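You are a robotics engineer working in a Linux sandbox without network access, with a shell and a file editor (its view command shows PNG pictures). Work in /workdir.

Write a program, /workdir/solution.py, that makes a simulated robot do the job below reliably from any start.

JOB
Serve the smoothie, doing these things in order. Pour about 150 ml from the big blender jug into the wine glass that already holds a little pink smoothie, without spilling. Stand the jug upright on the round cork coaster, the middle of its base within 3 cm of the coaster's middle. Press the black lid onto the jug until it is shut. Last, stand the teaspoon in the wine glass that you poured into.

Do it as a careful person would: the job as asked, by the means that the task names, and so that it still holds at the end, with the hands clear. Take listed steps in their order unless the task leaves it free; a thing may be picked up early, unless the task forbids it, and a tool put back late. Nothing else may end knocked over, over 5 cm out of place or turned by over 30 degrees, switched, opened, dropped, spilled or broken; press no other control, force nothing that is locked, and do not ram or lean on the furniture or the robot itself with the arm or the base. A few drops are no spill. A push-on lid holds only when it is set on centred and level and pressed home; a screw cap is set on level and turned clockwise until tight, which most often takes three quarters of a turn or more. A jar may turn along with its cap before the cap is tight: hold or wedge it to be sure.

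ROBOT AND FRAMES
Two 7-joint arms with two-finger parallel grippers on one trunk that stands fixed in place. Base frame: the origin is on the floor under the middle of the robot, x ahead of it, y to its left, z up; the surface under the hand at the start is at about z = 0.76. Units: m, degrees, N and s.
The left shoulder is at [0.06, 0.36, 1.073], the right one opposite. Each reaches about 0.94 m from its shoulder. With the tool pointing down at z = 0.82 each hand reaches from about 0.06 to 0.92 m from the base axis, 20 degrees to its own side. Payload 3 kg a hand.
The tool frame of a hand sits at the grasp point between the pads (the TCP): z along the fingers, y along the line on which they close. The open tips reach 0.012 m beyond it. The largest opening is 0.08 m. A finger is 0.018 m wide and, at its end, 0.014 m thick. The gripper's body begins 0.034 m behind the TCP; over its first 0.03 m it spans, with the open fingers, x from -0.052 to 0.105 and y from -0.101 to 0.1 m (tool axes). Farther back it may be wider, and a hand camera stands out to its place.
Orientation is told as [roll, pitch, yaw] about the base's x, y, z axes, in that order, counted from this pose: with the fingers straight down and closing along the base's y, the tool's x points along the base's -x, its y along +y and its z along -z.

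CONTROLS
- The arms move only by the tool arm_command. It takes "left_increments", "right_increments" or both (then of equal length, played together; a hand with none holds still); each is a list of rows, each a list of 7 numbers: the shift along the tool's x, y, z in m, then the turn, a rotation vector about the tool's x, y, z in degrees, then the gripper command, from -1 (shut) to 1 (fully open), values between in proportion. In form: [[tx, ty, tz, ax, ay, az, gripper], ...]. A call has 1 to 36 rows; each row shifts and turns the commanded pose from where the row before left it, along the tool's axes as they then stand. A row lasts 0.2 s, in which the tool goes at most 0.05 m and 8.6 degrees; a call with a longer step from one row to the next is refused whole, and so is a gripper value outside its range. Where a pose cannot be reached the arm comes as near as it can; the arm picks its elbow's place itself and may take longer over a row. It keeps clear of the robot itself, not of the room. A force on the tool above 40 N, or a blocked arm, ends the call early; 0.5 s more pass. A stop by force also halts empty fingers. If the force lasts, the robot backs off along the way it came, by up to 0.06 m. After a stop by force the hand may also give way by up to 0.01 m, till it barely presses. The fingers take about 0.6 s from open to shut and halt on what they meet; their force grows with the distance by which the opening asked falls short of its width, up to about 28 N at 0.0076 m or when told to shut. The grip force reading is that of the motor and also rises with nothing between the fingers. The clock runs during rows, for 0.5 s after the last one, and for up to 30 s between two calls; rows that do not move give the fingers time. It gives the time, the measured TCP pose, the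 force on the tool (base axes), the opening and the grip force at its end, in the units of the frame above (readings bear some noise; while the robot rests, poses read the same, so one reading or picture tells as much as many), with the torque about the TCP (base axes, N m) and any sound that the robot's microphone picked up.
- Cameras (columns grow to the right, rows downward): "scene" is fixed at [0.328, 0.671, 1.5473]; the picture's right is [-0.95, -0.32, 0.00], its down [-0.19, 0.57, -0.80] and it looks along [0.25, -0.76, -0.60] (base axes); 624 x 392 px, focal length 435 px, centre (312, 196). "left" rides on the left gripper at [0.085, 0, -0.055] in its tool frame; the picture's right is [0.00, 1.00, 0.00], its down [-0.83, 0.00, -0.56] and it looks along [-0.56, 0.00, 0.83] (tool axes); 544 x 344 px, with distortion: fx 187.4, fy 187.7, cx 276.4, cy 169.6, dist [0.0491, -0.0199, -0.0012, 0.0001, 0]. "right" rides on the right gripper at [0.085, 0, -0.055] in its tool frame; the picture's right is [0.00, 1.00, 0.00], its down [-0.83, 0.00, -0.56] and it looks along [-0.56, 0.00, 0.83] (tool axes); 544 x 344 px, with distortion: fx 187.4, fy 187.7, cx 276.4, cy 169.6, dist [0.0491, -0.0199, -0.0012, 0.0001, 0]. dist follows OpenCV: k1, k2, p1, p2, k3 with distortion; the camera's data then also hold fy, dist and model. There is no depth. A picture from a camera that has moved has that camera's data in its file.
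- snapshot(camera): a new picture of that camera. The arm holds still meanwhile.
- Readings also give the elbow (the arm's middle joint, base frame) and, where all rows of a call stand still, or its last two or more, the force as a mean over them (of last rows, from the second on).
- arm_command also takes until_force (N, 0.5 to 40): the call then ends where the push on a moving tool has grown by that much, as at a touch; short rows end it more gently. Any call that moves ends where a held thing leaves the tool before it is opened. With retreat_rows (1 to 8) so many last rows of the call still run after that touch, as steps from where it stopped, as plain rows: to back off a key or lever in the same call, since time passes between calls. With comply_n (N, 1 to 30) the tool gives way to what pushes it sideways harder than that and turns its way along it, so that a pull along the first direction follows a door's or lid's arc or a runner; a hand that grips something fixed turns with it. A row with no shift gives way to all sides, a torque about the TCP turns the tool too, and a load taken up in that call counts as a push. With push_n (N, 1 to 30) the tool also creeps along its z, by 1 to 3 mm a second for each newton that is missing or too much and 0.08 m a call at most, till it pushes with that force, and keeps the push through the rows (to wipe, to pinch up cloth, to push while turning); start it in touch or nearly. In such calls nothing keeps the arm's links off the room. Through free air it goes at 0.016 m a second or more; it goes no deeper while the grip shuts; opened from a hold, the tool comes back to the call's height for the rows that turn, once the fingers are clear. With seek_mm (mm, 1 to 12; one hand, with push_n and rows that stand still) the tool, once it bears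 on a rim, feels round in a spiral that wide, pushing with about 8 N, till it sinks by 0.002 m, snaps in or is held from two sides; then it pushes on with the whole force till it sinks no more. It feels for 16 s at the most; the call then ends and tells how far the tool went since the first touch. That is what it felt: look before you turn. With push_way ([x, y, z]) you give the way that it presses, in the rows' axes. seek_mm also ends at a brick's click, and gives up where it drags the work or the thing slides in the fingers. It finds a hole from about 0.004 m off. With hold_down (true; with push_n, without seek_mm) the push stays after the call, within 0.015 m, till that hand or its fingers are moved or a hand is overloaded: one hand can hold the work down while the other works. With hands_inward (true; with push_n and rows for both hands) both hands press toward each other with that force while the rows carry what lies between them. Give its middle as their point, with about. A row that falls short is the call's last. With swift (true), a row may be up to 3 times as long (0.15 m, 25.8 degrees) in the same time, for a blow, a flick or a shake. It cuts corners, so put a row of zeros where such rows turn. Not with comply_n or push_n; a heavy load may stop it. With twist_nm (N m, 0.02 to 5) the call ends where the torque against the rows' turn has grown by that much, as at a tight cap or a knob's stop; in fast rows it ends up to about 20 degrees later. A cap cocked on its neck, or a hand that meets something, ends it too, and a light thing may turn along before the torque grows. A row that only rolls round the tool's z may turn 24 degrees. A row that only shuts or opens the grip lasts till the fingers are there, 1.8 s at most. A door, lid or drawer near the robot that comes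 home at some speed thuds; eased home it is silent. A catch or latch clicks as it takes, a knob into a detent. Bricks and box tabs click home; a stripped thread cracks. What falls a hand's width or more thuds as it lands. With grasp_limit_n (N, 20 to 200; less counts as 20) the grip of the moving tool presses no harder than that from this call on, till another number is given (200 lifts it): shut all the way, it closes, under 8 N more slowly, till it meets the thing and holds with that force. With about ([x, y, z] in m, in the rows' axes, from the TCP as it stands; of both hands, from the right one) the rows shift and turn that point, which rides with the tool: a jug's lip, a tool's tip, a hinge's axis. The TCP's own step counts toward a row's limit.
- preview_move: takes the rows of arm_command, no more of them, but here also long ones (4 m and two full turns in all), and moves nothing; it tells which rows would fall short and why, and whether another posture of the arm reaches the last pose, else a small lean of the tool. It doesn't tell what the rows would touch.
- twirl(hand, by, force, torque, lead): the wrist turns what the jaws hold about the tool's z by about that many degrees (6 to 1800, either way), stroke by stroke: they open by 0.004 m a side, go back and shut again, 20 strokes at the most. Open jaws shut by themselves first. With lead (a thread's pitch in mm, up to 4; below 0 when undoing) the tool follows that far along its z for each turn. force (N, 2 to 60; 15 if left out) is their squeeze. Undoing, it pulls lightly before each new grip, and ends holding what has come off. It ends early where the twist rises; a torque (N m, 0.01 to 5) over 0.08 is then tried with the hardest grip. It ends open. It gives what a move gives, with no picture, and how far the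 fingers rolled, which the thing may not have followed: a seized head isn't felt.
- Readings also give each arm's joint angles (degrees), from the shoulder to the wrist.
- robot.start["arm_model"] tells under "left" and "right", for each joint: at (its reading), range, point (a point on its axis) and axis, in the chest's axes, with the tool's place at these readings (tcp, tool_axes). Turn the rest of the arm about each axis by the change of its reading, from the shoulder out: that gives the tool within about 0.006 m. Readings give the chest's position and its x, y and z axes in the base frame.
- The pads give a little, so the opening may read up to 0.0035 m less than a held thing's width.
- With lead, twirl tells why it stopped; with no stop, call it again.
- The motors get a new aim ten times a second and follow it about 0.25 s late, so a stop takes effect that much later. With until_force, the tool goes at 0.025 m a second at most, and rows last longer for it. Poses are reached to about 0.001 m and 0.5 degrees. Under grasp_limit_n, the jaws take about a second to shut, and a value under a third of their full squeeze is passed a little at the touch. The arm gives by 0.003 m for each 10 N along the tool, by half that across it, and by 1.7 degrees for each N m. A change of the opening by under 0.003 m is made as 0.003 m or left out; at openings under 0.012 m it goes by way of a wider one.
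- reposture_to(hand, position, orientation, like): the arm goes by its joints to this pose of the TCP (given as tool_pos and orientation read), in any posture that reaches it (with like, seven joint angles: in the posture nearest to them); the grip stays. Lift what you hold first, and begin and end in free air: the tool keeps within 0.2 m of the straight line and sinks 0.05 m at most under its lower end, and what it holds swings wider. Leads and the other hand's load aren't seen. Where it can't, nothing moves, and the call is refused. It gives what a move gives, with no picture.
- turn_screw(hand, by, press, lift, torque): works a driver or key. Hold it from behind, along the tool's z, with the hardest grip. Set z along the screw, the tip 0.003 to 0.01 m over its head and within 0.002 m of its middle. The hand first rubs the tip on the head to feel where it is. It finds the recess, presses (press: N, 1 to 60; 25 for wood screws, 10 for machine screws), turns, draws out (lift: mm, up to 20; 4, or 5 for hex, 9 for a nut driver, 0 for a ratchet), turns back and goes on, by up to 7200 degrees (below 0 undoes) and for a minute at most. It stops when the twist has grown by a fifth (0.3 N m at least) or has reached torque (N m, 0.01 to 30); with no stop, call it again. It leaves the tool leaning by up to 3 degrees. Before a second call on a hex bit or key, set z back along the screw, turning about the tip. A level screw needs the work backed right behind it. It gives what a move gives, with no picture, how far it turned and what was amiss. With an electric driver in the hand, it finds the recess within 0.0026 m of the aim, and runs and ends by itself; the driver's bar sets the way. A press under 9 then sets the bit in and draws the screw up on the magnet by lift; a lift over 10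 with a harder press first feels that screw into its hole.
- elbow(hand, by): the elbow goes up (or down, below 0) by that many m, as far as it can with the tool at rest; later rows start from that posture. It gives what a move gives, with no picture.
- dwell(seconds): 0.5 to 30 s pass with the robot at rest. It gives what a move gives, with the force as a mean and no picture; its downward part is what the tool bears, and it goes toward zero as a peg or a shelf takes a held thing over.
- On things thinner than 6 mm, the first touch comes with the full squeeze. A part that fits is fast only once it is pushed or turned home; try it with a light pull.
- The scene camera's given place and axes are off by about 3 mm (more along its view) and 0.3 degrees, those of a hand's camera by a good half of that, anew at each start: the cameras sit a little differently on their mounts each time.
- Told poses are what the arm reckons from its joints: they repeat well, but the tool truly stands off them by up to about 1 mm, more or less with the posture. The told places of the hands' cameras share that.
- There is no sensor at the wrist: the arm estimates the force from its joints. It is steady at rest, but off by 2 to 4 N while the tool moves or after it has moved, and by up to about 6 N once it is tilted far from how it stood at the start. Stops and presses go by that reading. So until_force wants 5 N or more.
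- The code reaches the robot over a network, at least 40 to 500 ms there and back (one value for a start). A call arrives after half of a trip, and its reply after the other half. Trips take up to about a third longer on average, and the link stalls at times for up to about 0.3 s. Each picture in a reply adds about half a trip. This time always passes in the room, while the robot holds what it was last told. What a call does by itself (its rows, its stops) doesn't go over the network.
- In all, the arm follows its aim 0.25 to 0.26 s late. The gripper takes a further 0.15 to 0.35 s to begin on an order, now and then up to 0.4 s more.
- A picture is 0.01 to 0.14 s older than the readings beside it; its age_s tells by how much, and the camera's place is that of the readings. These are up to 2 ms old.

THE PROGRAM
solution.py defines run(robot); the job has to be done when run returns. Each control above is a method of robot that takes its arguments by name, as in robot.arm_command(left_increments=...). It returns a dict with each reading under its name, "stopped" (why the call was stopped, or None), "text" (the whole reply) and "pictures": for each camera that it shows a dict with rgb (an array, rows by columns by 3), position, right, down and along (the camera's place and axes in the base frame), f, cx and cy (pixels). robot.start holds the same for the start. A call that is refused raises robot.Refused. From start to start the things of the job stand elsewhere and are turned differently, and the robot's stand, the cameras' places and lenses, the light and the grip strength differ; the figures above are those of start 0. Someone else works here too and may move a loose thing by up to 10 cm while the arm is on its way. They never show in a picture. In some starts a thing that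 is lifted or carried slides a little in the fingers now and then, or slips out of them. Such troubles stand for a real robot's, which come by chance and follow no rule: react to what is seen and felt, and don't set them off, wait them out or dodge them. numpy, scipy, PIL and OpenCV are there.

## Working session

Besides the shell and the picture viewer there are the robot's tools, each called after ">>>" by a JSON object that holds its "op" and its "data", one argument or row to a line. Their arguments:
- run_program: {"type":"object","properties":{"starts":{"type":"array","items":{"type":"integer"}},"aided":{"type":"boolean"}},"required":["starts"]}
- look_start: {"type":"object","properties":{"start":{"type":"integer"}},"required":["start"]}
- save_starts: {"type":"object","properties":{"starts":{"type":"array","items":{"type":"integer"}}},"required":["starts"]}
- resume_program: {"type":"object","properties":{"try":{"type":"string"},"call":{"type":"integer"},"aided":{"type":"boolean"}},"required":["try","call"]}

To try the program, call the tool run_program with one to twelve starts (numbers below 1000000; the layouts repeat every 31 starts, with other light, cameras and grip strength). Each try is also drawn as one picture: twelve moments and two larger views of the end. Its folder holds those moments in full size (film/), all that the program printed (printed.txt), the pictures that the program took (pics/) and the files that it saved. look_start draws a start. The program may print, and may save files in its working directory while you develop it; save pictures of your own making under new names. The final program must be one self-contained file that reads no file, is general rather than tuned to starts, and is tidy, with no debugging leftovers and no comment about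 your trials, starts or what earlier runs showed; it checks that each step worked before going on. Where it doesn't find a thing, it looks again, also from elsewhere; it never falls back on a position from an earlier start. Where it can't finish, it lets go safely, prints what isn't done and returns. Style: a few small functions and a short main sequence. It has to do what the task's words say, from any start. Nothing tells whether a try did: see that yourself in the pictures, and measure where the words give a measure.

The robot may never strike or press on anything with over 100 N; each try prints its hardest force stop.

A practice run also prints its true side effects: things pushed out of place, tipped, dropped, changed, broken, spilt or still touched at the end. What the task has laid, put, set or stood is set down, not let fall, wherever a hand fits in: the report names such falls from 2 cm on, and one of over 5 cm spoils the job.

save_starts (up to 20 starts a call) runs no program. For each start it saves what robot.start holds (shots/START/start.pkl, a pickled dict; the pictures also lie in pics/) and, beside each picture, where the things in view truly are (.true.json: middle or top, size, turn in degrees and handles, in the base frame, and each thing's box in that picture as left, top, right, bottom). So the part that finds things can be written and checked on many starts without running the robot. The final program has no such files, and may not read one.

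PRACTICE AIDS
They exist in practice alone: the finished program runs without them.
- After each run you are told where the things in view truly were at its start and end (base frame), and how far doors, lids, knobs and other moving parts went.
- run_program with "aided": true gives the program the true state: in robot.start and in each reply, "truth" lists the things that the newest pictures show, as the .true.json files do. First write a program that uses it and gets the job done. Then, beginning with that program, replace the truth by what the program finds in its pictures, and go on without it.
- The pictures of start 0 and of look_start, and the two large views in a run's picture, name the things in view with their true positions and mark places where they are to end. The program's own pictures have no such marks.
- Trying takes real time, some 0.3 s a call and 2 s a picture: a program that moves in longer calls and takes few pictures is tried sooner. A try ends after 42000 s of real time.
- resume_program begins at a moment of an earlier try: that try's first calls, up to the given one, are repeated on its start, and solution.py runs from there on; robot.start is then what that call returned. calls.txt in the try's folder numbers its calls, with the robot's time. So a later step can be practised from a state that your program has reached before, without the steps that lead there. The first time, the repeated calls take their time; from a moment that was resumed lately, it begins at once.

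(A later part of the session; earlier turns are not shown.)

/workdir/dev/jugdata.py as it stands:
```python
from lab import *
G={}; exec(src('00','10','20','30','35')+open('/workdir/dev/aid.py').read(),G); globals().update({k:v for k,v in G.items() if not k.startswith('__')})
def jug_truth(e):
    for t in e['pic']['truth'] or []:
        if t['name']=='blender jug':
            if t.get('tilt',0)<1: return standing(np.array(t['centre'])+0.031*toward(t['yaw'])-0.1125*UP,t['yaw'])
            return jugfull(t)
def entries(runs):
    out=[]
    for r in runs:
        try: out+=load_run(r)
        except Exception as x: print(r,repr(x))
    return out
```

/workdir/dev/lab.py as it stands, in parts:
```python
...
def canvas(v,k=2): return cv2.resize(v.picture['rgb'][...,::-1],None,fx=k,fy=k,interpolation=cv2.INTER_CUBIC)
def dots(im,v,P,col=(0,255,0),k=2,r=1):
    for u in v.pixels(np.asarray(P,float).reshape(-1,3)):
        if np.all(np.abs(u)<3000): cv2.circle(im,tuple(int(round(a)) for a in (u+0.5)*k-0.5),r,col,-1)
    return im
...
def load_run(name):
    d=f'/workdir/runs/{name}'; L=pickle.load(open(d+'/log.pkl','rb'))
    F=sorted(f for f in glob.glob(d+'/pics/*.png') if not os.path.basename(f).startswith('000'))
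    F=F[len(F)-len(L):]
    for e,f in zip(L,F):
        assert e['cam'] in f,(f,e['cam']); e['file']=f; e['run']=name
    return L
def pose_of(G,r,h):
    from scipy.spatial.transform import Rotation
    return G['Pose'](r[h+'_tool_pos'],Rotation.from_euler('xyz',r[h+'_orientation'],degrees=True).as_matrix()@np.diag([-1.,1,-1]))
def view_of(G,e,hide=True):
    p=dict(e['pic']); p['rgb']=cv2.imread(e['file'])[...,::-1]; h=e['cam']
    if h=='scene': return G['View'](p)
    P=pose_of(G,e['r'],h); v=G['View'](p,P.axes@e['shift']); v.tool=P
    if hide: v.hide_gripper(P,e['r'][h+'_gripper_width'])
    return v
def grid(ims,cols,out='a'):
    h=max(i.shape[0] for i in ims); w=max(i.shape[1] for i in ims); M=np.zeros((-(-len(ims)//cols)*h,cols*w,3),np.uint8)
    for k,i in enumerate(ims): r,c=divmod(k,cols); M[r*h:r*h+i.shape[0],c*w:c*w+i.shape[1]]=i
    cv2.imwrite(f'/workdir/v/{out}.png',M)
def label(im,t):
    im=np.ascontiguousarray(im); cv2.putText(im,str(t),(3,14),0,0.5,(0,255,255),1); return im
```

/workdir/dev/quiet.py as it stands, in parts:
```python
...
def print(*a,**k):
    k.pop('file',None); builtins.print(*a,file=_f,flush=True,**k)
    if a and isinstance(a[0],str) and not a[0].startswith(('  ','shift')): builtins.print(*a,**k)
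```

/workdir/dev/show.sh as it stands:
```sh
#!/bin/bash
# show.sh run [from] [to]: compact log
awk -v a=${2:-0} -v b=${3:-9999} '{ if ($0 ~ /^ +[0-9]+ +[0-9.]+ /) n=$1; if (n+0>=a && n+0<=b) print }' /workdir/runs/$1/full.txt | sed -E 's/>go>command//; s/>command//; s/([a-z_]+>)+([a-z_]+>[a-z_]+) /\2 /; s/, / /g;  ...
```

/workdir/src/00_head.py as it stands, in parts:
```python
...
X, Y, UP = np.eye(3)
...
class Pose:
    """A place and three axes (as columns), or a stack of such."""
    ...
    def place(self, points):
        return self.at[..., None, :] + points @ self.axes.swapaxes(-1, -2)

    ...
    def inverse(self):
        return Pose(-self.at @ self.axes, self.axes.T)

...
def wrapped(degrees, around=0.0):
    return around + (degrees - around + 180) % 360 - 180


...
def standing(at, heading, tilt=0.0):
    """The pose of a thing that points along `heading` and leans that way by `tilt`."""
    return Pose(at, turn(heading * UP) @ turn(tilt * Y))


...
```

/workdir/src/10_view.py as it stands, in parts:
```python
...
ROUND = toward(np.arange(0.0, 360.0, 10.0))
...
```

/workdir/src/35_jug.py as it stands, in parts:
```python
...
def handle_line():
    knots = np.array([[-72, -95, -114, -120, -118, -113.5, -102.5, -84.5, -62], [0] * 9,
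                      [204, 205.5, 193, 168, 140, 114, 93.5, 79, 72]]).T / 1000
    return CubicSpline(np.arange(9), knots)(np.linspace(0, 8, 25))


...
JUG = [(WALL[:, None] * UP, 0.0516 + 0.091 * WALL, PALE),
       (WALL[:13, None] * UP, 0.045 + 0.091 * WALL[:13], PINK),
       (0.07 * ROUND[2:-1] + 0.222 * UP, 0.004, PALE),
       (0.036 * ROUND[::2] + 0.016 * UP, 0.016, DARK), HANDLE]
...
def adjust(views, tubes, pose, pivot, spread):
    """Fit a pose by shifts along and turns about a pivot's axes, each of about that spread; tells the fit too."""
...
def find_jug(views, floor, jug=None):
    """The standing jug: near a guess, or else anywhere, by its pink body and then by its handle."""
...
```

```bash
cd /workdir/dev && cat > v7.py <<'E'
from jugdata import *
import time
P=np.array([[-0.119,0,0.145]]); errs=[]
for r in sorted(glob.glob('/workdir/runs/04[12]*')):
    out=[]
    for e in load_run(os.path.basename(r)):
        if e['where'].endswith('inspect_jug>close_in>locate') and e['r']['right_tool_pos'][2]<1.1:
            J=jug_truth(e)
            if J is None or J.tilt>1: continue
            E=find_jug([view_of(G,e)],0.766 if J.at[2]>0.764 else 0.76)
            if E is None: out.append('none'); continue
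            d=(E.place(P)-J.place(P))[0]@J.axes*1000; errs.append(d); out.append('(%.1f %.1f)'%tuple(d[:2]))
    print(r[-11:],*out,flush=True)
print(np.mean(errs,0),np.std(errs,0))
E
cat > v8.py <<'E'
from jugdata import *
import time
LIP, TOE = np.array([0.069, 0, 0.225]), np.array([0.047, 0, 0]); PLAY=(0.01,0.003,0.006,10,10,10)
for run,ns in (('042_start70',(177,181,217)),('042_start92',(93,))):
  L=load_run(run)
  for a,b in zip(L,L[1:]):
    if a['n'] in ns:
        J=jug_truth(a) or jug_truth(b); T=pose_of(G,a['r'],'left'); prior=T@Pose(*a['hold']); views=[view_of(G,a),view_of(G,b)]
        d=lambda P,p:((P.place(p[None])-J.place(p[None]))[0]@standing(J.at,J.heading).axes*1000).round().astype(int)
        print(run,a['n'],'true tilt',round(J.tilt),'h',(J.inverse()@T).at)
        for k in (None,4,7,10,13):
          for tilt in ([prior.tilt] if k is None else [prior.tilt,48]):
            ax=standing(T.at,prior.heading,tilt).axes; g=prior if k is None else Pose(T.at-ax@handle_line()[k],ax)
            t=time.time(); E,fit=adjust(views,JUG,g,T,PLAY); print('  ',k,round(tilt),'fit %.2f'%fit,d(E,TOE),d(E,LIP),'%.1fs'%(time.time()-t))
print(handle_line()[4:14])
E
export OMP_NUM_THREADS=1; python3 v7.py > /tmp/v7.txt 2>&1 & python3 v8.py; wait; cat /tmp/v7.txt
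```

```text
042_start70 177 true tilt 48 h [-0.1233 -0.0063  0.173 ]
   None 58 fit 0.11 [44 24 23] [27 -5 42] 0.4s
   4 58 fit 0.09 [-53 -50   6] [-46 -51  -4] 0.4s
   4 48 fit 0.11 [ 18   8 -11] [-15 -35  20] 0.4s
   7 58 fit 0.25 [3 0 1] [2 3 2] 0.4s
   7 48 fit 0.23 [4 0 1] [2 5 4] 0.4s
   10 58 fit 0.26 [3 0 1] [2 1 3] 0.4s
   10 48 fit 0.26 [4 0 1] [2 2 3] 0.4s
   13 58 fit 0.11 [34  6 35] [29 -4 41] 0.4s
   13 48 fit 0.11 [42 23 25] [26 -9 42] 0.4s
042_start70 181 true tilt 60 h [-0.1219 -0.0056  0.1747]
   None 60 fit 0.16 [15 -2 10] [16 -2  7] 0.4s
   4 60 fit 0.13 [ 23  -5 -15] [ 0 11 23] 0.4s
   4 48 fit 0.13 [ 25  -6 -16] [-1 17 25] 0.4s
   7 60 fit 0.33 [0 0 0] [1 1 0] 0.4s
   7 48 fit 0.32 [1 0 0] [ 1 -1  0] 0.4s
   10 60 fit 0.32 [1 0 0] [1 1 0] 0.4s
   10 48 fit 0.30 [0 1 0] [ 1  2 -1] 0.4s
   13 60 fit 0.14 [25 -3 27] [29  9 15] 0.4s
   13 48 fit 0.15 [33 10 23] [32  0 26] 0.4s
042_start70 217 true tilt 59 h [-0.1157 -0.0053  0.1911]
   None 63 fit 0.22 [ 3 -2  0] [ 2 -2  1] 0.4s
   4 63 fit 0.22 [ 2  0 -1] [ 1 -1  1] 0.3s
   4 48 fit 0.21 [ 2  0 -1] [ 1 -1  1] 0.4s
   7 63 fit 0.23 [ 3  0 -1] [ 2 -2  1] 0.3s
   7 48 fit 0.22 [3 0 0] [ 2 -2  1] 0.3s
   10 63 fit 0.18 [21 -7 14] [ 24 -27   5] 0.3s
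   10 48 fit 0.18 [20 -6 13] [ 23 -14   5] 0.4s
   13 63 fit 0.17 [ 42 -12  33] [ 51 -20  12] 0.5s
   13 48 fit 0.14 [ 55 -37  29] [ 60 -39  18] 0.4s
042_start92 93 true tilt 11 h [-0.1199 -0.0011  0.1502]
   None 1 fit 0.35 [  2 -17   2] [  2 -15   2] 0.3s
   4 1 fit 0.17 [45 22 -9] [-28 -29  -3] 0.3s
   4 48 fit 0.15 [-239   76  -49] [ -94   11 -180] 0.4s
   7 1 fit 0.19 [13  5  0] [-20 -15   8] 0.4s
   7 48 fit 0.14 [-215   91  -47] [ -71   31 -172] 0.4s
   10 1 fit 0.39 [1 0 0] [-1  1  0] 0.3s
   10 48 fit 0.11 [-132   57  -40] [ -26  -23 -113] 0.4s
   13 1 fit 0.27 [-1 -8  4] [  6 -24   3] 0.4s
   13 48 fit 0.13 [-101   60  -41] [  15    3 -118] 0.4s
[[-0.1024  0.      0.2029]
 [-0.1089  0.      0.1988]
 [-0.114   0.      0.193 ]
 [-0.1174  0.      0.1856]
 [-0.1193  0.      0.1771]
 [-0.12    0.      0.168 ]
 [-0.1198  0.      0.1587]
 [-0.119   0.      0.1493]
 [-0.118   0.      0.14  ]
 [-0.1169  0.      0.1309]]
041_start42 (79.3 -111.8) (-1.7 2.7) (1.5 -0.1) (0.8 -1.0) (0.7 0.6)
041_start45 (1.7 -0.1) (0.9 -1.5) (1.1 0.2)
041_start52 (67.8 -108.0) (-1.1 2.0) (0.5 -0.1) (-0.2 0.7) (-0.1 0.5)
041_start60 (72.8 -111.2) (-2.0 0.4) (-0.0 -0.4) (1.5 0.5) (1.0 0.2)
042_start52 (69.2 -108.9) (-0.3 1.4) (1.0 -0.2) (-0.5 -0.6) (0.8 0.0)
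042_start65 (73.9 -111.9) (-1.1 2.1) (1.9 -1.2) none
042_start70 (1.3 0.3) (1.3 0.8) none (1.1 1.7)
042_start72 (1.1 1.4) none (2.1 -0.8)
042_start77 (1.6 1.2) none (1.1 -1.2)
042_start92 (67.8 -108.3) (0.0 2.4) (1.7 -0.2) (1.2 0.3) (1.0 0.4)
[ 11.8652 -17.0431  -0.5   ] [26.0254 40.2751  0.    ]
```

```bash
cd /workdir/dev && export OMP_NUM_THREADS=1; W=150 ./show.sh 042_start52 1 22 | grep -v " l [0-9]* p"; for r in 042_start65 042_start70 042_start72 042_start77; do grep "find_jug" ../runs/$r/full.txt | head -14 | awk '{printf "%s%s ", $3, ($4=="NO"?"!":"")}'; echo; done; cat > v9.py <<'E'
from jugdata import *
G['believed']=lambda p,f,l:(p,f)
ims=[]
for r in ('042_start52','042_start65','042_start70','042_start72','042_start77'):
    for e in load_run(r):
        if e['where'].endswith('inspect_jug>close_in>locate') and e['r']['right_tool_pos'][2]<1.1:
            J=jug_truth(e)
            if J is None or J.tilt>1: continue
            v=view_of(G,e); E,f=G['find_jug']([v],J.at[2])
            if f<0.42 or abs(wrapped(E.heading-J.heading))>5:
                print(r,e['n'],round(f,2),E.at-J.at,E.heading,J.heading, G['find_jug']([v],J.at[2],J)[1])
                ims.append(label(dots(canvas(v,1),v,E.place(np.r_[handle_line(),0.07*ROUND+0.222*UP]),k=1),r+' %d'%e['n']))
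grid(ims[:6],3)
E
python3 v9.py
```

```text
    2   2.8 come>swing r 0 p [0.3997 -0.4802 1.2195] q [-18 -36 -1 131 0 85 -39] F [-0.9 1.1 -0.1] w 0.08 0.0  
      find_jug fit 0.45  [ 0.616 -0.051  0.76 ] -82
    9  14.3 come>swing r 0 p [0.6034 0.0484 1.1801] q [52 25 -21 70 9 87 106] F [-0.8 -0.3 0.3] w 0.08 0.1  
   10  20.0 ease>feel r 25 p [0.6029 0.0482 1.0601] q [53 25 -20 87 9 69 105] F [0.1 0.3 0.3] w 0.08 0.1  
      find_jug fit 0.58  [ 0.621 -0.05   0.76 ] -205
   12  22.0 come>rise r 3 p [0.6034 0.0489 1.1794] q [51 25 -20 70 8 86 106] F [-1.2 0.1 -1.4] w 0.08 0.1  
   13  28.4 come>swing r 0 p [0.7075 -0.0936 1.1799] q [18 30 7 61 -3 90 -131] F [0.6 2.2 -0.3] w 0.08 0.1  
   14  33.9 ease>feel r 24 p [0.7107 -0.0924 1.0602] q [19 29 4 79 -2 72 -131] F [-0.1 -0.3 -0.2] w 0.08 0.1  
      find_jug fit 0.62  [ 0.62 -0.05  0.76] 90
   16  36.1 come>rise r 3 p [0.7073 -0.0942 1.1798] q [19 30 5 61 -3 90 -131] F [-1.0 0.3 -2.0] w 0.08 0.2  
   17  38.4 come>swing r 0 p [0.6182 -0.1505 1.18] q [21 6 -1 95 0 79 -69] F [-0.6 -0.7 -1.1] w 0.08 0.1  
   18  44.0 ease>feel r 25 p [0.6188 -0.1503 1.0597] q [21 9 0 109 0 62 -69] F [-1.1 0.8 0.2] w 0.08 0.0  
      find_jug fit 0.69  [ 0.62  -0.049  0.76 ] -270
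   20  46.4 turn_jug>jaws r 1 p [0.6188 -0.1503 1.0601] q [21 9 0 109 0 62 -69] F [-1.1 0.8 0.3] w 0.0659 0.1  
   21  47.4 ease>feel r 1 p [0.6199 -0.1492 1.0601] q [21 9 0 108 0 62 -70] F [-1.2 0.2 0.1] w 0.0659 0.0  
   22  52.2 turn_jug>feel r 21 p [0.62 -0.1496 0.9591] q [20 16 0 115 0 49 -70] F [-1.7 0.1 0.2] w 0.0659 0.0  
0.47 0.53 0.63 0.66 0.19! 0.67 0.54 0.52 0.26! 0.30! 0.27! 0.41 0.23! 0.31! 
0.50 0.69 0.63 0.62 0.17! 0.70 0.57 0.64 0.56 0.61 0.18! 0.28! 0.20! 0.22! 
0.69 0.69 0.18! 0.71 0.54 0.59 0.47 0.63 0.59 0.59 
0.71 0.67 0.18! 0.68 0.54 0.60 0.52 0.62 0.61 0.63 
042_start52 11 0.58 [0.0008 0.0007 0.    ] -204.88033903920353 90.0 0.551356448664012
042_start65 11 0.53 [ 0.001 -0.001  0.   ] -201.60240057218658 90.0 0.536881318667298
042_start65 28 0.18 [ 0.0502 -0.0345  0.    ] -217.83190838506033 -41.99999999999999 0.6105269871838056
042_start72 20 0.2 [ 0.3336 -0.0003  0.    ] -35.044366305200555 -76.0 0.6353130609802744
042_start77 22 0.18 [0.4752 0.136  0.    ] 18.183265251943183 -65.0 0.4889023011884309
```

View /workdir/v/a.png

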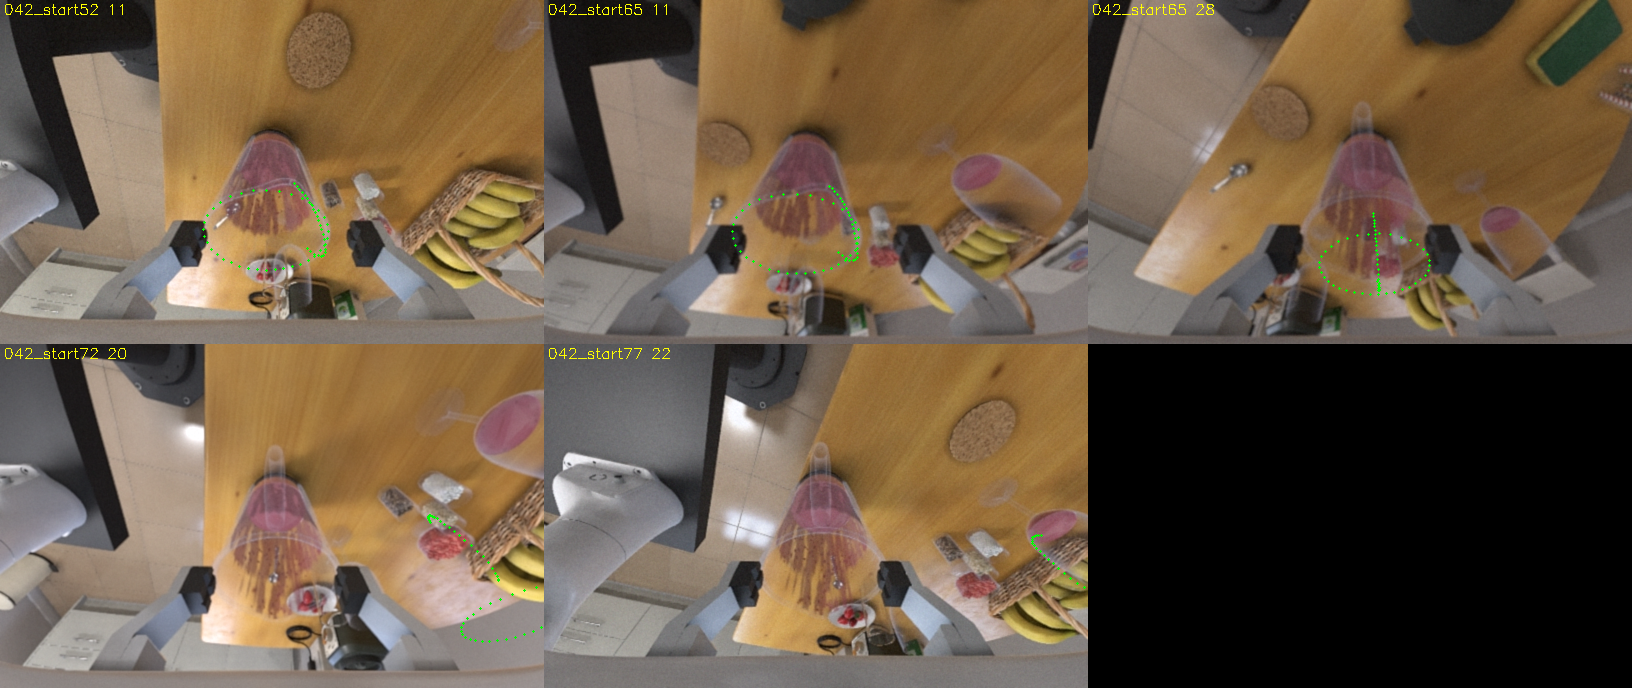

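```bash
cd /workdir; wc -l src/*.py; cat src/00_head.py src/10_view.py src/20_arm.py
```

```text
  100 src/00_head.py
  104 src/10_view.py
  182 src/20_arm.py
  110 src/30_round.py
  109 src/35_jug.py
  537 src/40_steps.py
 1142 total
"""Serve the smoothie: pour 150 ml, stand the jug on the coaster, shut it, put the spoon in the glass.

The right hand turns the jug on the table, and then lends its camera while the left hand
pours. Things are found by laying outlines of their known shapes over the pictures.
"""
from contextlib import suppress

import cv2
import numpy as np
from scipy.interpolate import CubicSpline
from scipy.spatial.transform import Rotation

TABLE = 0.76
X, Y, UP = np.eye(3)
SHOULDER = {"left": np.array([0.06, 0.36, 1.073]), "right": np.array([0.06, -0.36, 1.073])}


class Failed(Exception):
    """A step that could not be done."""


# ---------------------------------------------------------------- geometry

class Pose:
    """A place and three axes (as columns), or a stack of such."""

    def __init__(self, at, axes):
        self.at, self.axes = np.asarray(at, float), np.asarray(axes, float)

    @property
    def heading(self):
        return heading_of(self.axes[:, 1]) - 90

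    @property
    def tilt(self):
        return np.degrees(np.arccos(min(1.0, self.axes[2, 2])))

    def place(self, points):
        return self.at[..., None, :] + points @ self.axes.swapaxes(-1, -2)

    def __matmul__(self, other):
        return Pose(self.at + (self.axes @ other.at[..., None])[..., 0], self.axes @ other.axes)

    def __add__(self, shift):
        return Pose(self.at + shift, self.axes)

    def inverse(self):
        return Pose(-self.at @ self.axes, self.axes.T)

    def backed(self, distance):
        return self + -distance * self.axes[:, 2]

    def gap(self, other):
        """Distance and angle to another pose."""
        turning = Rotation.from_matrix(self.axes.T @ other.axes)
        return np.linalg.norm(other.at - self.at), np.degrees(turning.magnitude())


def unit(v):
    return v / np.linalg.norm(v, axis=-1, keepdims=True)


def turn(degrees):
    """The rotation for a rotation vector."""
    return Rotation.from_rotvec(degrees, degrees=True).as_matrix()


def toward(degrees):
    """Level unit vectors with these headings."""
    a = np.radians(degrees)
    return np.stack([np.cos(a), np.sin(a), np.zeros_like(a)], -1)


def heading_of(v):
    return np.degrees(np.arctan2(v[..., 1], v[..., 0]))


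def wrapped(degrees, around=0.0):
    return around + (degrees - around + 180) % 360 - 180


def at_height(point, z):
    return np.array([point[0], point[1], z])


def apart(a, b):
    """Distance between two places, seen from above."""
    return np.linalg.norm((a - b)[..., :2], axis=-1)


def standing(at, heading, tilt=0.0):
    """The pose of a thing that points along `heading` and leans that way by `tilt`."""
    return Pose(at, turn(heading * UP) @ turn(tilt * Y))


def down(at, heading=0.0, tip=0.0):
    """The tool's pose with the fingers down, tipped by `tip` toward `heading`, where its camera looks."""
    return Pose(at, turn(heading * UP) @ turn((180 - tip) * Y))


# ---------------------------------------------------------------- pictures

PINK, BLUE, DARK, PALE = range(4)
ROUND = toward(np.arange(0.0, 360.0, 10.0))
COMPASS = ROUND[:, :2].astype(np.float32)
TABLE_GRID = np.mgrid[0.3:1.05:0.01, -0.55:0.5:0.01, TABLE:TABLE:1j].reshape(3, -1).T


class View:
    """A picture whose pinkness, blueness, darkness and paleness can be read at points of the room."""

    def __init__(self, picture, shift=0.0):
        self.picture = picture
        self.eye = np.array(picture["position"]) + shift
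        self.axes = np.array([picture[k] for k in ("right", "down", "along")]).T
        r, g, b = cv2.split(cv2.GaussianBlur(picture["rgb"].astype(np.float32), (0, 0), 0.7))
        total = r + g + b + 30
        self.colours = cv2.merge([(r + b - 2 * g) / total, (b - (r + g) / 2) / total, -np.log(total) / 5, np.log(b + 20)])

    def pixels(self, points):
        c = self.picture
        x, y, z = np.moveaxis(((points - self.eye) @ self.axes).astype(np.float32), -1, 0)
        z = np.maximum(z, np.hypot(x, y) / 2)
        x, y = x / z, y / z
        k1, k2, p1, p2, k3 = (float(k) for k in c.get("dist", [0] * 5))
        r2 = x * x + y * y
        radial = 1 + r2 * (k1 + r2 * (k2 + r2 * k3))
        u = x * radial + 2 * p1 * x * y + p2 * (r2 + 2 * x * x)
        v = y * radial + 2 * p2 * x * y + p1 * (r2 + 2 * y * y)
        return np.stack([c["f"] * u + c["cx"], c.get("fy", c["f"]) * v + c["cy"]], -1).astype(np.float32) - 0.5

    def sample(self, pixels):
        """The colours at these pixels; NaN where nothing can be seen."""
        grid = pixels.reshape(len(pixels), -1, 2)
        seen = cv2.remap(self.colours, grid, None, cv2.INTER_LINEAR, borderValue=(np.nan,) * 4)
        return seen.reshape(*pixels.shape[:-1], 4)

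    def read(self, points):
        return self.sample(self.pixels(points))

    def across_outline(self, body, share):
        """The colours inside and outside the outline of a convex body, by this share of its size."""
        pixels = self.pixels(body)
        corners = np.take_along_axis(pixels, (COMPASS @ pixels.swapaxes(1, 2)).argmax(-1)[..., None], 1)
        middle = corners.mean(1, keepdims=True)
        spokes = (corners + np.roll(corners, 1, 1)) / 2 - middle
        return self.sample(middle + spokes * (1 - share)), self.sample(middle + spokes * (1 + share))

    def room(self, points):
        """How far around each point there is nothing between the camera and bare wood."""
        table = self.read(TABLE_GRID[None])[0]
        wood = np.median(table[table[:, BLUE] <= np.nanpercentile(table[:, BLUE], 25)], 0)
        bare = (likeness(self.colours, wood[PINK], wood[BLUE], 0.05) > 0.37).astype(np.uint8)
        bare = cv2.morphologyEx(bare, cv2.MORPH_CLOSE, np.ones((3, 3), np.uint8))
        pixels = cv2.remap(cv2.distanceTransform(bare, cv2.DIST_L2, 3), self.pixels(points), None, cv2.INTER_LINEAR)
        return pixels * ((points - self.eye) @ self.axes[:, 2]) / self.picture["f"]

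    def hide(self, corners):
        outline = cv2.convexHull(self.pixels(corners).round().astype(np.int32))
        cv2.fillConvexPoly(self.colours, outline, (np.nan,) * 4)

    def hide_gripper(self, tool, width):
        for side in (-1, 1):
            finger = [[x, side * (width / 2 + y), z] for x in (-0.012, 0.012)
                      for y, z in ((-0.002, 0.014), (0.016, 0.014), (-0.002, -0.012), (0.012, -0.036), (0.03, -0.03))]
            self.hide(tool.place(np.array(finger)))
        self.colours[-32:] = np.nan


def likeness(colours, pink, blue, slack):
    return np.exp(-((colours[..., PINK] - pink) ** 2 + (colours[..., BLUE] - blue) ** 2) / slack ** 2)


def vote(values, scale):
    """Mean of soft votes from -1 to 1 along the last axis; unseen points abstain."""
    return np.nan_to_num(np.tanh(values / scale)).mean(-1)


def search(score, start, spread, rounds=8, count=250):
    """The best parameters near `start` and their score: each round of draws is shaped like the best of the last."""
    draws = np.random.default_rng(0)
    best = np.array(start, float)
    steps = spread * draws.uniform(-1, 1, (count, len(best)))
    for _ in range(rounds):
        top = steps[np.argsort(score(best + steps))[-count // 8:]]
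        best += top.mean(0)
        steps = draws.normal(size=(count, len(top))) @ (top - top.mean(0) / 2) / np.sqrt(len(top))
    return best, score(best[None])[0]


def camera_shift(picture, tool, width):
    """How far a hand's camera sits off its told place (tool axes), from the edges of the pads."""
    view = View(picture)
    steps = np.linspace(-0.007, 0.007, 8)
    edge = np.array([[0.0083, 0.0095, s + 0.0027] for s in steps] + [[s - 0.0007, 0.008, -0.0063] for s in steps])

    def score(shifts):
        def dark(outward):
            one = edge + (width / 2 + outward) * Y
            return view.read(tool.place(np.r_[one, one * [1, -1, 1]] - shifts[:, None]))[..., DARK]
        return vote(dark(-0.0008) - dark(0.0008), 0.2)
    return search(score, np.zeros(3), [0.006] * 3, count=800)[0]


# ---------------------------------------------------------------- arms

CLEAR = 1.18  # a height of the tool from which all on the table is out of its way
# The outline of a hand with its camera, seen along the fingers.
HAND = np.array([[x, y, 0] for x, half in ((-0.052, 0.03), (-0.035, 0.101), (0.035, 0.101), (0.07, 0.025), (0.105, 0.025))
                 for y in np.linspace(-half, half, 9)])


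class Arm:
    def __init__(self, robot, side):
        self.robot, self.side = robot, side
        self.sign = 1 if side == "right" else -1  # the arms are mirror images
        self.opening = 0.08
        self.hold = self.put_back = None
        self.heard, self.overviews = "", []
        self.note(robot.start)
        self.shift = camera_shift(robot.start["pictures"][side], self.pose, self.width)

    def note(self, reply):
        turned = Rotation.from_euler("xyz", reply[self.side + "_orientation"], degrees=True)
        self.pose = Pose(reply[self.side + "_tool_pos"], turned.as_matrix() @ turn(180 * Y))
        self.width = reply[self.side + "_gripper_width"]
        self.heard += reply.get("heard") or ""
        return reply

    @property
    def holding(self):
        return self.hold is not None and self.width > 0.001

    def command(self, rows, **options):
        grip = self.opening / 0.04 - 1
        rows = [[float(v) for v in (*row, grip)] for row in rows]
        for first in range(0, len(rows), 36):
            reply = self.note(self.robot.arm_command(**{self.side + "_increments": rows[first:first + 36]}, **options))
            if reply["stopped"]:
                break
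        return reply

    def rows(self, way, pace):
        """Rows through these poses; at pace 1 a row covers up to 0.04 m and 8 degrees."""
        rows = []
        for here, there in zip([self.pose] + way, way):
            distance, angle = here.gap(there)
            count = int(max(distance / 0.04, angle / 8) / pace) + 1
            turning = Rotation.from_matrix(here.axes.T @ there.axes).as_rotvec(degrees=True) / count
            rows += [[*(there.at - here.at) @ here.axes @ turn(k * turning) / count, *turning] for k in range(count)]
        return rows

    def go(self, *way, pace=1.0):
        """Move through these poses, and make sure that the last one is reached."""
        for leg in (way, way[-1:], way[-1:]):
            distance, angle = self.pose.gap(way[-1])
            if len(leg) == 1 and distance < 0.002 and angle < 0.8:
                return
            if stopped := self.command(self.rows(list(leg), pace))["stopped"]:
                raise Failed(f"the {self.side} hand was {stopped}")
        distance, angle = self.pose.gap(way[-1])
        if distance > 0.015 or angle > 5:
            raise Failed(f"the {self.side} hand can't reach where it should")

    def feel(self, goal, force):
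        """Move gently toward a pose; tells whether a touch ended the move."""
        return bool(self.command(self.rows([goal], 0.125), until_force=force)["stopped"])

    def ease(self, goal):
        """Move gently to a pose that should be free, and go back if it isn't."""
        start = self.pose
        if self.feel(goal, 11):
            self.go(start, pace=0.5)
            raise Failed(f"the {self.side} hand met something on its way")

    def aloft(self, pose, z):
        """A pose raised to at least this height, and drawn in to where the arm gets up there."""
        if pose.at[2] >= z:
            return pose
        beyond = max(0.0, self.reach(pose.at) - 0.7 + 0.55 * (z - CLEAR))
        return Pose(at_height(pose.at, z) - beyond * toward(self.bearing(pose.at)), pose.axes)

    def rise(self, z=CLEAR):
        if self.pose.at[2] < z - 0.01:
            self.go(self.aloft(self.pose, z))

    def come(self, goal, z=CLEAR):
        """Go to a pose: straight if it is near, else up, over by the joints, and down."""
        distance, angle = self.pose.gap(goal)
        if distance > 0.11 or angle > 45:
            self.rise(z)
            over = self.aloft(goal, z)
            if not self.swing(over):
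                middle = self.aloft(down(at_height(over.at, TABLE), self.mid_heading(over.at)), over.at[2])
                for pose in (middle, over):
                    self.swing(pose) or self.go(pose)
        if goal.at[2] < CLEAR - 0.1:
            self.ease(goal)
        self.go(goal, pace=0.7)

    def swing(self, goal):
        """Go to a pose by the joints; tells whether a way was found."""
        angles = Rotation.from_matrix(goal.axes @ turn(180 * Y)).as_euler("xyz", degrees=True)
        with suppress(self.robot.Refused):
            return self.note(self.robot.reposture_to(hand=self.side, position=goal.at.tolist(),
                                                     orientation=angles.tolist(), like=self.posture(goal)))

    def posture(self, goal):
        """Rough joint angles for a pose, with the elbow up and the wrist not flipped."""
        if goal.axes[2, 2] > -0.05 and goal.axes[2, 0] > 0:
            return [43 + self.sign * self.bearing(goal.at), 20, -17, 120, -90, 76, 10]
        roll = self.sign * (self.bearing(goal.at) - goal.heading)
        return [self.sign * self.bearing(goal.at), 0, 0, 100, 0, 90, wrapped(roll, -45)]

    def mid_heading(self, place):
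        """The hand's heading over a place with the wrist in the middle of its range."""
        return self.bearing(place) + 45 * self.sign

    def can_head(self, heading, place):
        """The heading nearest to this one that the wrist can take over a place."""
        middle = self.mid_heading(place)
        return np.clip(wrapped(heading, middle), middle - 155, middle + 155)

    def park(self, watch=None):
        """Get out of the other arm's way, with the camera turned to a place if one is given."""
        spot = np.array([0.4, -0.48 * self.sign, 1.22])
        self.come(down(spot, 20 * self.sign) if watch is None else down(spot, heading_of(watch - spot), 12))

    def jaws(self, opening):
        self.opening = opening
        self.command([np.zeros(6)])

    def take(self, thing, widths, put_back):
        """Shut the fingers on a thing; note how it sits in them, and how to get rid of it safely."""
        self.jaws(0)
        if not widths[0] < self.width < widths[1]:
            raise Failed(f"the {self.side} hand's fingers did not shut on what they should")
        self.hold, self.put_back = self.pose.inverse() @ thing, put_back

    def carry(self, *way, pace=1.0):
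        """Move the held thing through these poses."""
        self.go(*[thing @ self.hold.inverse() for thing in way], pace=pace)

    def let_go(self, opening=0.06):
        """Open the fingers and draw them back."""
        self.jaws(opening)
        self.hold = None
        self.go(self.pose.backed(0.07), pace=0.5)

    def lay_down(self, pose):
        """Bring what is held down from above, till it touches or the tool is at this pose, and let go."""
        self.come(Pose(at_height(pose.at, CLEAR), pose.axes), CLEAR + 0.05)
        self.feel(pose, 6)
        self.let_go()

    def look(self):
        picture = self.robot.snapshot(camera=self.side)["pictures"][self.side]
        view = View(picture, self.pose.axes @ self.shift)
        view.hide_gripper(self.pose, self.width)
        if self.pose.at[2] > CLEAR and self.hold is None:
            self.overviews.append(view)
        return view

    def bearing(self, place):
        return heading_of(place - SHOULDER[self.side])

    def reach(self, place):
        return apart(place, SHOULDER[self.side])

    def watching(self, place, bearing, distance, z, tip):
        """A pose for looking at a place from this bearing, drawn in to where the arm gets."""
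        spot = place + distance * toward(bearing)
        spot -= max(0.0, self.reach(spot) - 0.76 - tip / 800) * toward(self.bearing(spot))
        return down(at_height(spot, z), heading_of(place - spot), tip)

    def roomiest(self, place, heading, slack, posts):
        """The pose over a place, within `slack` of a heading, that best clears posts (place, radius), and its room."""
        headings = self.can_head(np.arange(0.0, 360.0, 3.0), place)
        skews = abs(wrapped(headings - heading))
        hands = down(place, headings[:, None]).place(HAND)
        room = np.min([apart(hands, at).min(1) - radius for at, radius in posts], 0)
        room = np.minimum(room, 0.02) - (skews > slack)
        best = np.argmax(room - skews / 5000)
        return down(place, headings[best]), room[best]
```

```bash
cd /workdir; cat src/30_round.py src/35_jug.py
```

```text
# ---------------------------------------------------------------- finding the round things

# Inner radius of the wine glass by height over the table, from the bottom of its bowl to its mouth.
BOWL_HEIGHTS = np.array([94, 100, 108, 116, 125, 135, 145, 155, 165, 180, 200]) / 1000
BOWL_RADII = np.array([0, 19, 27.5, 32.3, 35.3, 36.9, 37.3, 37, 36.3, 34.7, 32.3]) / 1000
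A_LITTLE = 0.118  # the level in the glass before pouring


def rings(radii, heights):
    """Points on circles round the z axis."""
    points = np.asarray(radii)[..., None, None] * ROUND + np.asarray(heights)[..., None, None] * UP
    return points.reshape(*points.shape[:-3], -1, 3)


def outline_score(views, body, judge, share):
    """A function that tells, for places of a convex body, what the judge makes of the colours across its outline."""
    return lambda at: np.mean([np.nan_to_num(judge(*view.across_outline(at[:, None] + body, share))).mean(-1)
                               for view in views], 0)


def fit_round(views, body, match, edge):
    """Where on the table a round body fits best, and how well: first by its colours, then by its edge."""
    rough = TABLE_GRID[outline_score(views, body, match, 0.25)(TABLE_GRID).argmax()]
    at = search(outline_score(views, body, edge, 0.07), rough, [0.01, 0.01, 0], count=100)[0]
    return at, outline_score(views, body, match, 0.15)(at[None])[0]


def smoothie_body(level):
    heights = BOWL_HEIGHTS[0] + (np.asarray(level)[..., None] - BOWL_HEIGHTS[0]) * np.linspace(0, 1, 6) ** 2
    return rings(np.interp(heights, BOWL_HEIGHTS, BOWL_RADII), heights)


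def pink_edge(inside, outside):
    return np.tanh((inside - outside)[..., PINK] / 0.2)


def pale_edge(inside, outside):
    return np.tanh((inside - outside)[..., PALE] / 0.15)


def blue_edge(inside, outside):
    return np.tanh((inside - outside)[..., BLUE] / 0.04)


def believed(pose, fit, least):
    return pose if fit > least else None


def pink_spot(inside, outside):
    return likeness(inside, 0.16, -0.03, 0.12) * (outside[..., PINK] < 0.08) - (outside[..., PINK] > 0.12)


def find_glass(views, level):
    """The glass: a spot of the smoothie's colour and shape, in a clear bowl, which red fruit lacks."""
    spot = outline_score(views, smoothie_body(level), pink_spot, 0.3)
    bowl = outline_score(views, smoothie_body(0.2), blue_edge, 0.12)

    def score(places):
        return 0.75 * spot(places) + 0.25 * bowl(places)
    rough = TABLE_GRID[score(TABLE_GRID).argmax()]
    at = search(outline_score(views, smoothie_body(level), pink_edge, 0.07), rough, [0.01, 0.01, 0], count=100)[0]
    return believed(standing(at, 0), score(at[None])[0], 0.65)


def find_coaster(views):
    def match(inside, outside):
        even = likeness(inside - np.roll(inside, 7, -2), 0.0, 0.0, 0.02)
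        return even * likeness(inside, 0.0, -0.14, 0.08) * blue_edge(inside, outside)
    at, fit = fit_round(views, rings([0.05], [0.005]), match, blue_edge)
    return believed(standing(at + 0.006 * UP, 0), fit, 0.27)


def find_lid(views):
    def edge(inside, outside):
        return np.tanh((inside - outside)[..., DARK] / 0.14)

    def match(inside, outside):
        return likeness(inside, 0.0, 0.0, 0.1) * edge(inside, outside)
    at, fit = fit_round(views, rings([0.0735, 0.0735], [0.016, 0.022]), match, edge)
    return believed(standing(at, 0), fit, 0.3)


def find_glassware(view, place):
    """The clear glasses round a place: a tumbler by its dark rim, an empty wine glass by its pale bowl."""
    places = place + np.mgrid[-0.17:0.17:0.004, -0.17:0.17:0.004, 0:0:1j].reshape(3, -1).T
    inside, rim, outside = (view.read(places[:, None] + rings([r], [0.15]))[..., DARK] for r in (0.024, 0.031, 0.038))
    tumbler = vote(rim - np.maximum(inside, outside), 0.03)
    bowl = outline_score([view], smoothie_body(0.2), blue_edge, 0.12)(places)
    return [places[fit.argmax()] for fit, least in ((tumbler, 0.25), (bowl, 0.78)) if fit.max() > least]


def measure_glass(view, glass, level):
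    """The glass's exact place and the level in it, seen from the side; None if it isn't about there."""
    def score(trials):
        body = smoothie_body(trials[:, 3]) + trials[:, None, :3]
        return np.nan_to_num(pink_edge(*view.across_outline(body, 0.06))).mean(-1)
    *at, level = search(score, [*glass.at, level], [0.008, 0.008, 0, 0.03], rounds=9)[0]
    fit = outline_score([view], smoothie_body(level), pink_spot, 0.25)(np.array([at]))[0]
    return believed((standing(at, 0), level), fit, 0.55)


def smoothie_at(view, glass, level):
    """Whether the smoothie's surface shows where the glass is thought to be."""
    pink = view.read(glass.at + rings([0.012, 0.024], [level, level])[None])[..., PINK]
    return (pink > 0.1).sum() > 2 * (pink <= 0.1).sum()


def millilitres(level):
    heights = np.linspace(BOWL_HEIGHTS[0], level, 200)
    return 1e6 * np.pi * np.mean(np.interp(heights, BOWL_HEIGHTS, BOWL_RADII) ** 2) * (level - heights[0])


# ---------------------------------------------------------------- finding the jug and the spoon

def handle_line():
    knots = np.array([[-72, -95, -114, -120, -118, -113.5, -102.5, -84.5, -62], [0] * 9,
                      [204, 205.5, 193, 168, 140, 114, 93.5, 79, 72]]).T / 1000
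    return CubicSpline(np.arange(9), knots)(np.linspace(0, 8, 25))


# The jug's parts as tubes, with the spout along x: middle line, radii, and the colour that shows the edge.
WALL = np.linspace(0.045, 0.215, 18)
HANDLE = (handle_line(), 0.0105, PALE)
JUG = [(WALL[:, None] * UP, 0.0516 + 0.091 * WALL, PALE),
       (WALL[:13, None] * UP, 0.045 + 0.091 * WALL[:13], PINK),
       (0.07 * ROUND[2:-1] + 0.222 * UP, 0.004, PALE),
       (0.036 * ROUND[::2] + 0.016 * UP, 0.016, DARK), HANDLE]
LID = [(0.0705 * ROUND + 0.019 * UP, 0.003, DARK)]


def tube_outline(centres, radii, eye):
    """Points on the outline of a tube as seen from `eye`, and their outward normals."""
    steps, radii = np.gradient(centres, axis=0), np.broadcast_to(radii, len(centres))[:, None]
    axis, slope = unit(steps), -np.gradient(radii, axis=0) / np.linalg.norm(steps, axis=1, keepdims=True)
    along = ((eye - centres) * axis).sum(1, keepdims=True)
    across = eye - centres - along * axis
    facing = (radii - slope * along) / np.linalg.norm(across, axis=1, keepdims=True)
    sideways = np.sqrt(np.maximum(0, 1 - slope ** 2 - facing ** 2)) * np.cross(axis, unit(across))
    normals = slope * axis + facing * unit(across) + np.array([sideways, -sideways])
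    return (centres + radii * normals).reshape(-1, 3), normals.reshape(-1, 3) * np.tile(sideways.any(1), 2)[:, None]


def edge_score(views, tubes, near, blur):
    """A function that tells, for poses close to `near`, how well the tubes' outlines lie on edges."""
    probes = []
    for view in views:
        eye = near.inverse().place(view.eye[None])[0]
        for centres, radii, colour in tubes:
            points, normals = tube_outline(centres, radii, eye)
            steps = normals * np.maximum(blur, np.linalg.norm(points - eye, axis=1, keepdims=True) / 200)
            probes.append((view, points - steps, points + steps, colour))

    def score(poses):
        return np.mean([vote((view.read(poses.place(inner)) - view.read(poses.place(outer)))[..., colour], 0.05)
                        for view, inner, outer, colour in probes], 0)
    return score


def adjust(views, tubes, pose, pivot, spread):
    """Fit a pose by shifts along and turns about a pivot's axes, each of about that spread; tells the fit too."""
    def moved(shares):
        change = shares * spread
        return pivot @ Pose(change[..., :3], turn(change[..., 3:])) @ (pivot.inverse() @ pose)

    best = np.zeros(6)
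    for blur, reach in ((0.005, 1.0), (0.0025, 0.5), (0.001, 0.25)):
        edges = edge_score(views, tubes, moved(best), blur)
        best, fit = search(lambda shares: edges(moved(shares)) - 0.003 * (shares ** 2).sum(-1), best, reach, 7, 200)
    return moved(best), fit


def find_jug(views, floor, jug=None):
    """The standing jug: near a guess, or else anywhere, by its pink body and then by its handle."""
    if jug is None:
        places = TABLE_GRID + (floor - TABLE) * UP
        at = places[np.argmax(outline_score(views, rings([0.05, 0.058], [0.05, 0.14]), pink_edge, 0.25)(places)
                              + outline_score(views, rings([0.056, 0.074], [0.05, 0.222]), pale_edge, 0.06)(places))]
        jug = adjust(views, JUG[:-1], standing(at, 0), standing(at, 0), [0.012, 0.012, 0, 0, 0, 0])[0]
        jug = max((standing(jug.at, heading) for heading in range(-180, 180, 3)),
                  key=lambda pose: edge_score(views, [HANDLE], pose, 0.002)(Pose(pose.at[None], pose.axes[None]))[0])
    return believed(*adjust(views, JUG, jug, jug, [0.008, 0.008, 0, 0, 0, 6]), 0.4 if len(views) == 1 else 0.2)


def follow(views, arm, tubes=JUG, play=(0.01, 0.003, 0.006, 10, 10, 10)):
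    """Measure anew how a thing sits in a hand, given its play along and about the tool's axes."""
    arm.hold = arm.pose.inverse() @ adjust(views, tubes, arm.pose @ arm.hold, arm.pose, play)[0]


# The spoon from the tip of its bowl to the end of its handle, which points along x.
SPOON_LINE = np.linspace(-0.066, 0.068, 28)[:, None] * X + 0.008 * UP
SPOON_RADII = np.interp(SPOON_LINE[:, 0], [-0.07, -0.06, -0.045, -0.032, -0.018, 0.01, 0.065],
                        [0.003, 0.011, 0.0145, 0.012, 0.003, 0.0025, 0.0045])


def find_spoon(views):
    """The lying spoon: a grey bowl on the wood, with a grey handle that has wood on both sides."""
    def grey(inside, outside):
        return likeness(outside, -0.03, -0.2, 0.1) * np.tanh((inside - outside)[..., BLUE] / 0.08)

    def bowl(inside, outside):
        return likeness(inside, 0.0, -0.02, 0.12) * grey(inside, outside)

    def laid(trials):
        """The poses for trials that give the place of the bowl and the heading."""
        return Pose(trials * [1, 1, 0] + TABLE * UP + 0.045 * toward(trials[..., 2]), turn(trials[..., 2:] * UP))

    def score(trials):
        poses, margin, fits = laid(trials), (SPOON_RADII + 0.007)[:, None] * Y, []
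        for view in views:
            middle, one, other = (view.read(poses.place(SPOON_LINE + side * margin)) for side in (0, -1, 1))
            fits.append(np.nan_to_num(np.minimum(grey(middle, one), grey(middle, other))).mean(-1))
        return np.mean(fits, 0) * on_bowl(trials * [1, 1, 0] + TABLE * UP)

    on_bowl = outline_score(views, rings([0.012, 0.012], [0.003, 0.009]) * [1.5, 1.5, 1], bowl, 0.6)
    trials = np.array([[x, y, heading] for x, y, _ in TABLE_GRID[np.argsort(on_bowl(TABLE_GRID))[-60:]]
                       for heading in range(0, 360, 4)])
    best, fit = search(score, trials[score(trials).argmax()], [0.008, 0.008, 6])
    spoon = adjust(views, [(SPOON_LINE, SPOON_RADII, BLUE)], laid(best), laid(best), [0.008, 0.004, 0, 0, 0, 4])[0]
    return believed(spoon, fit, 0.28)
```

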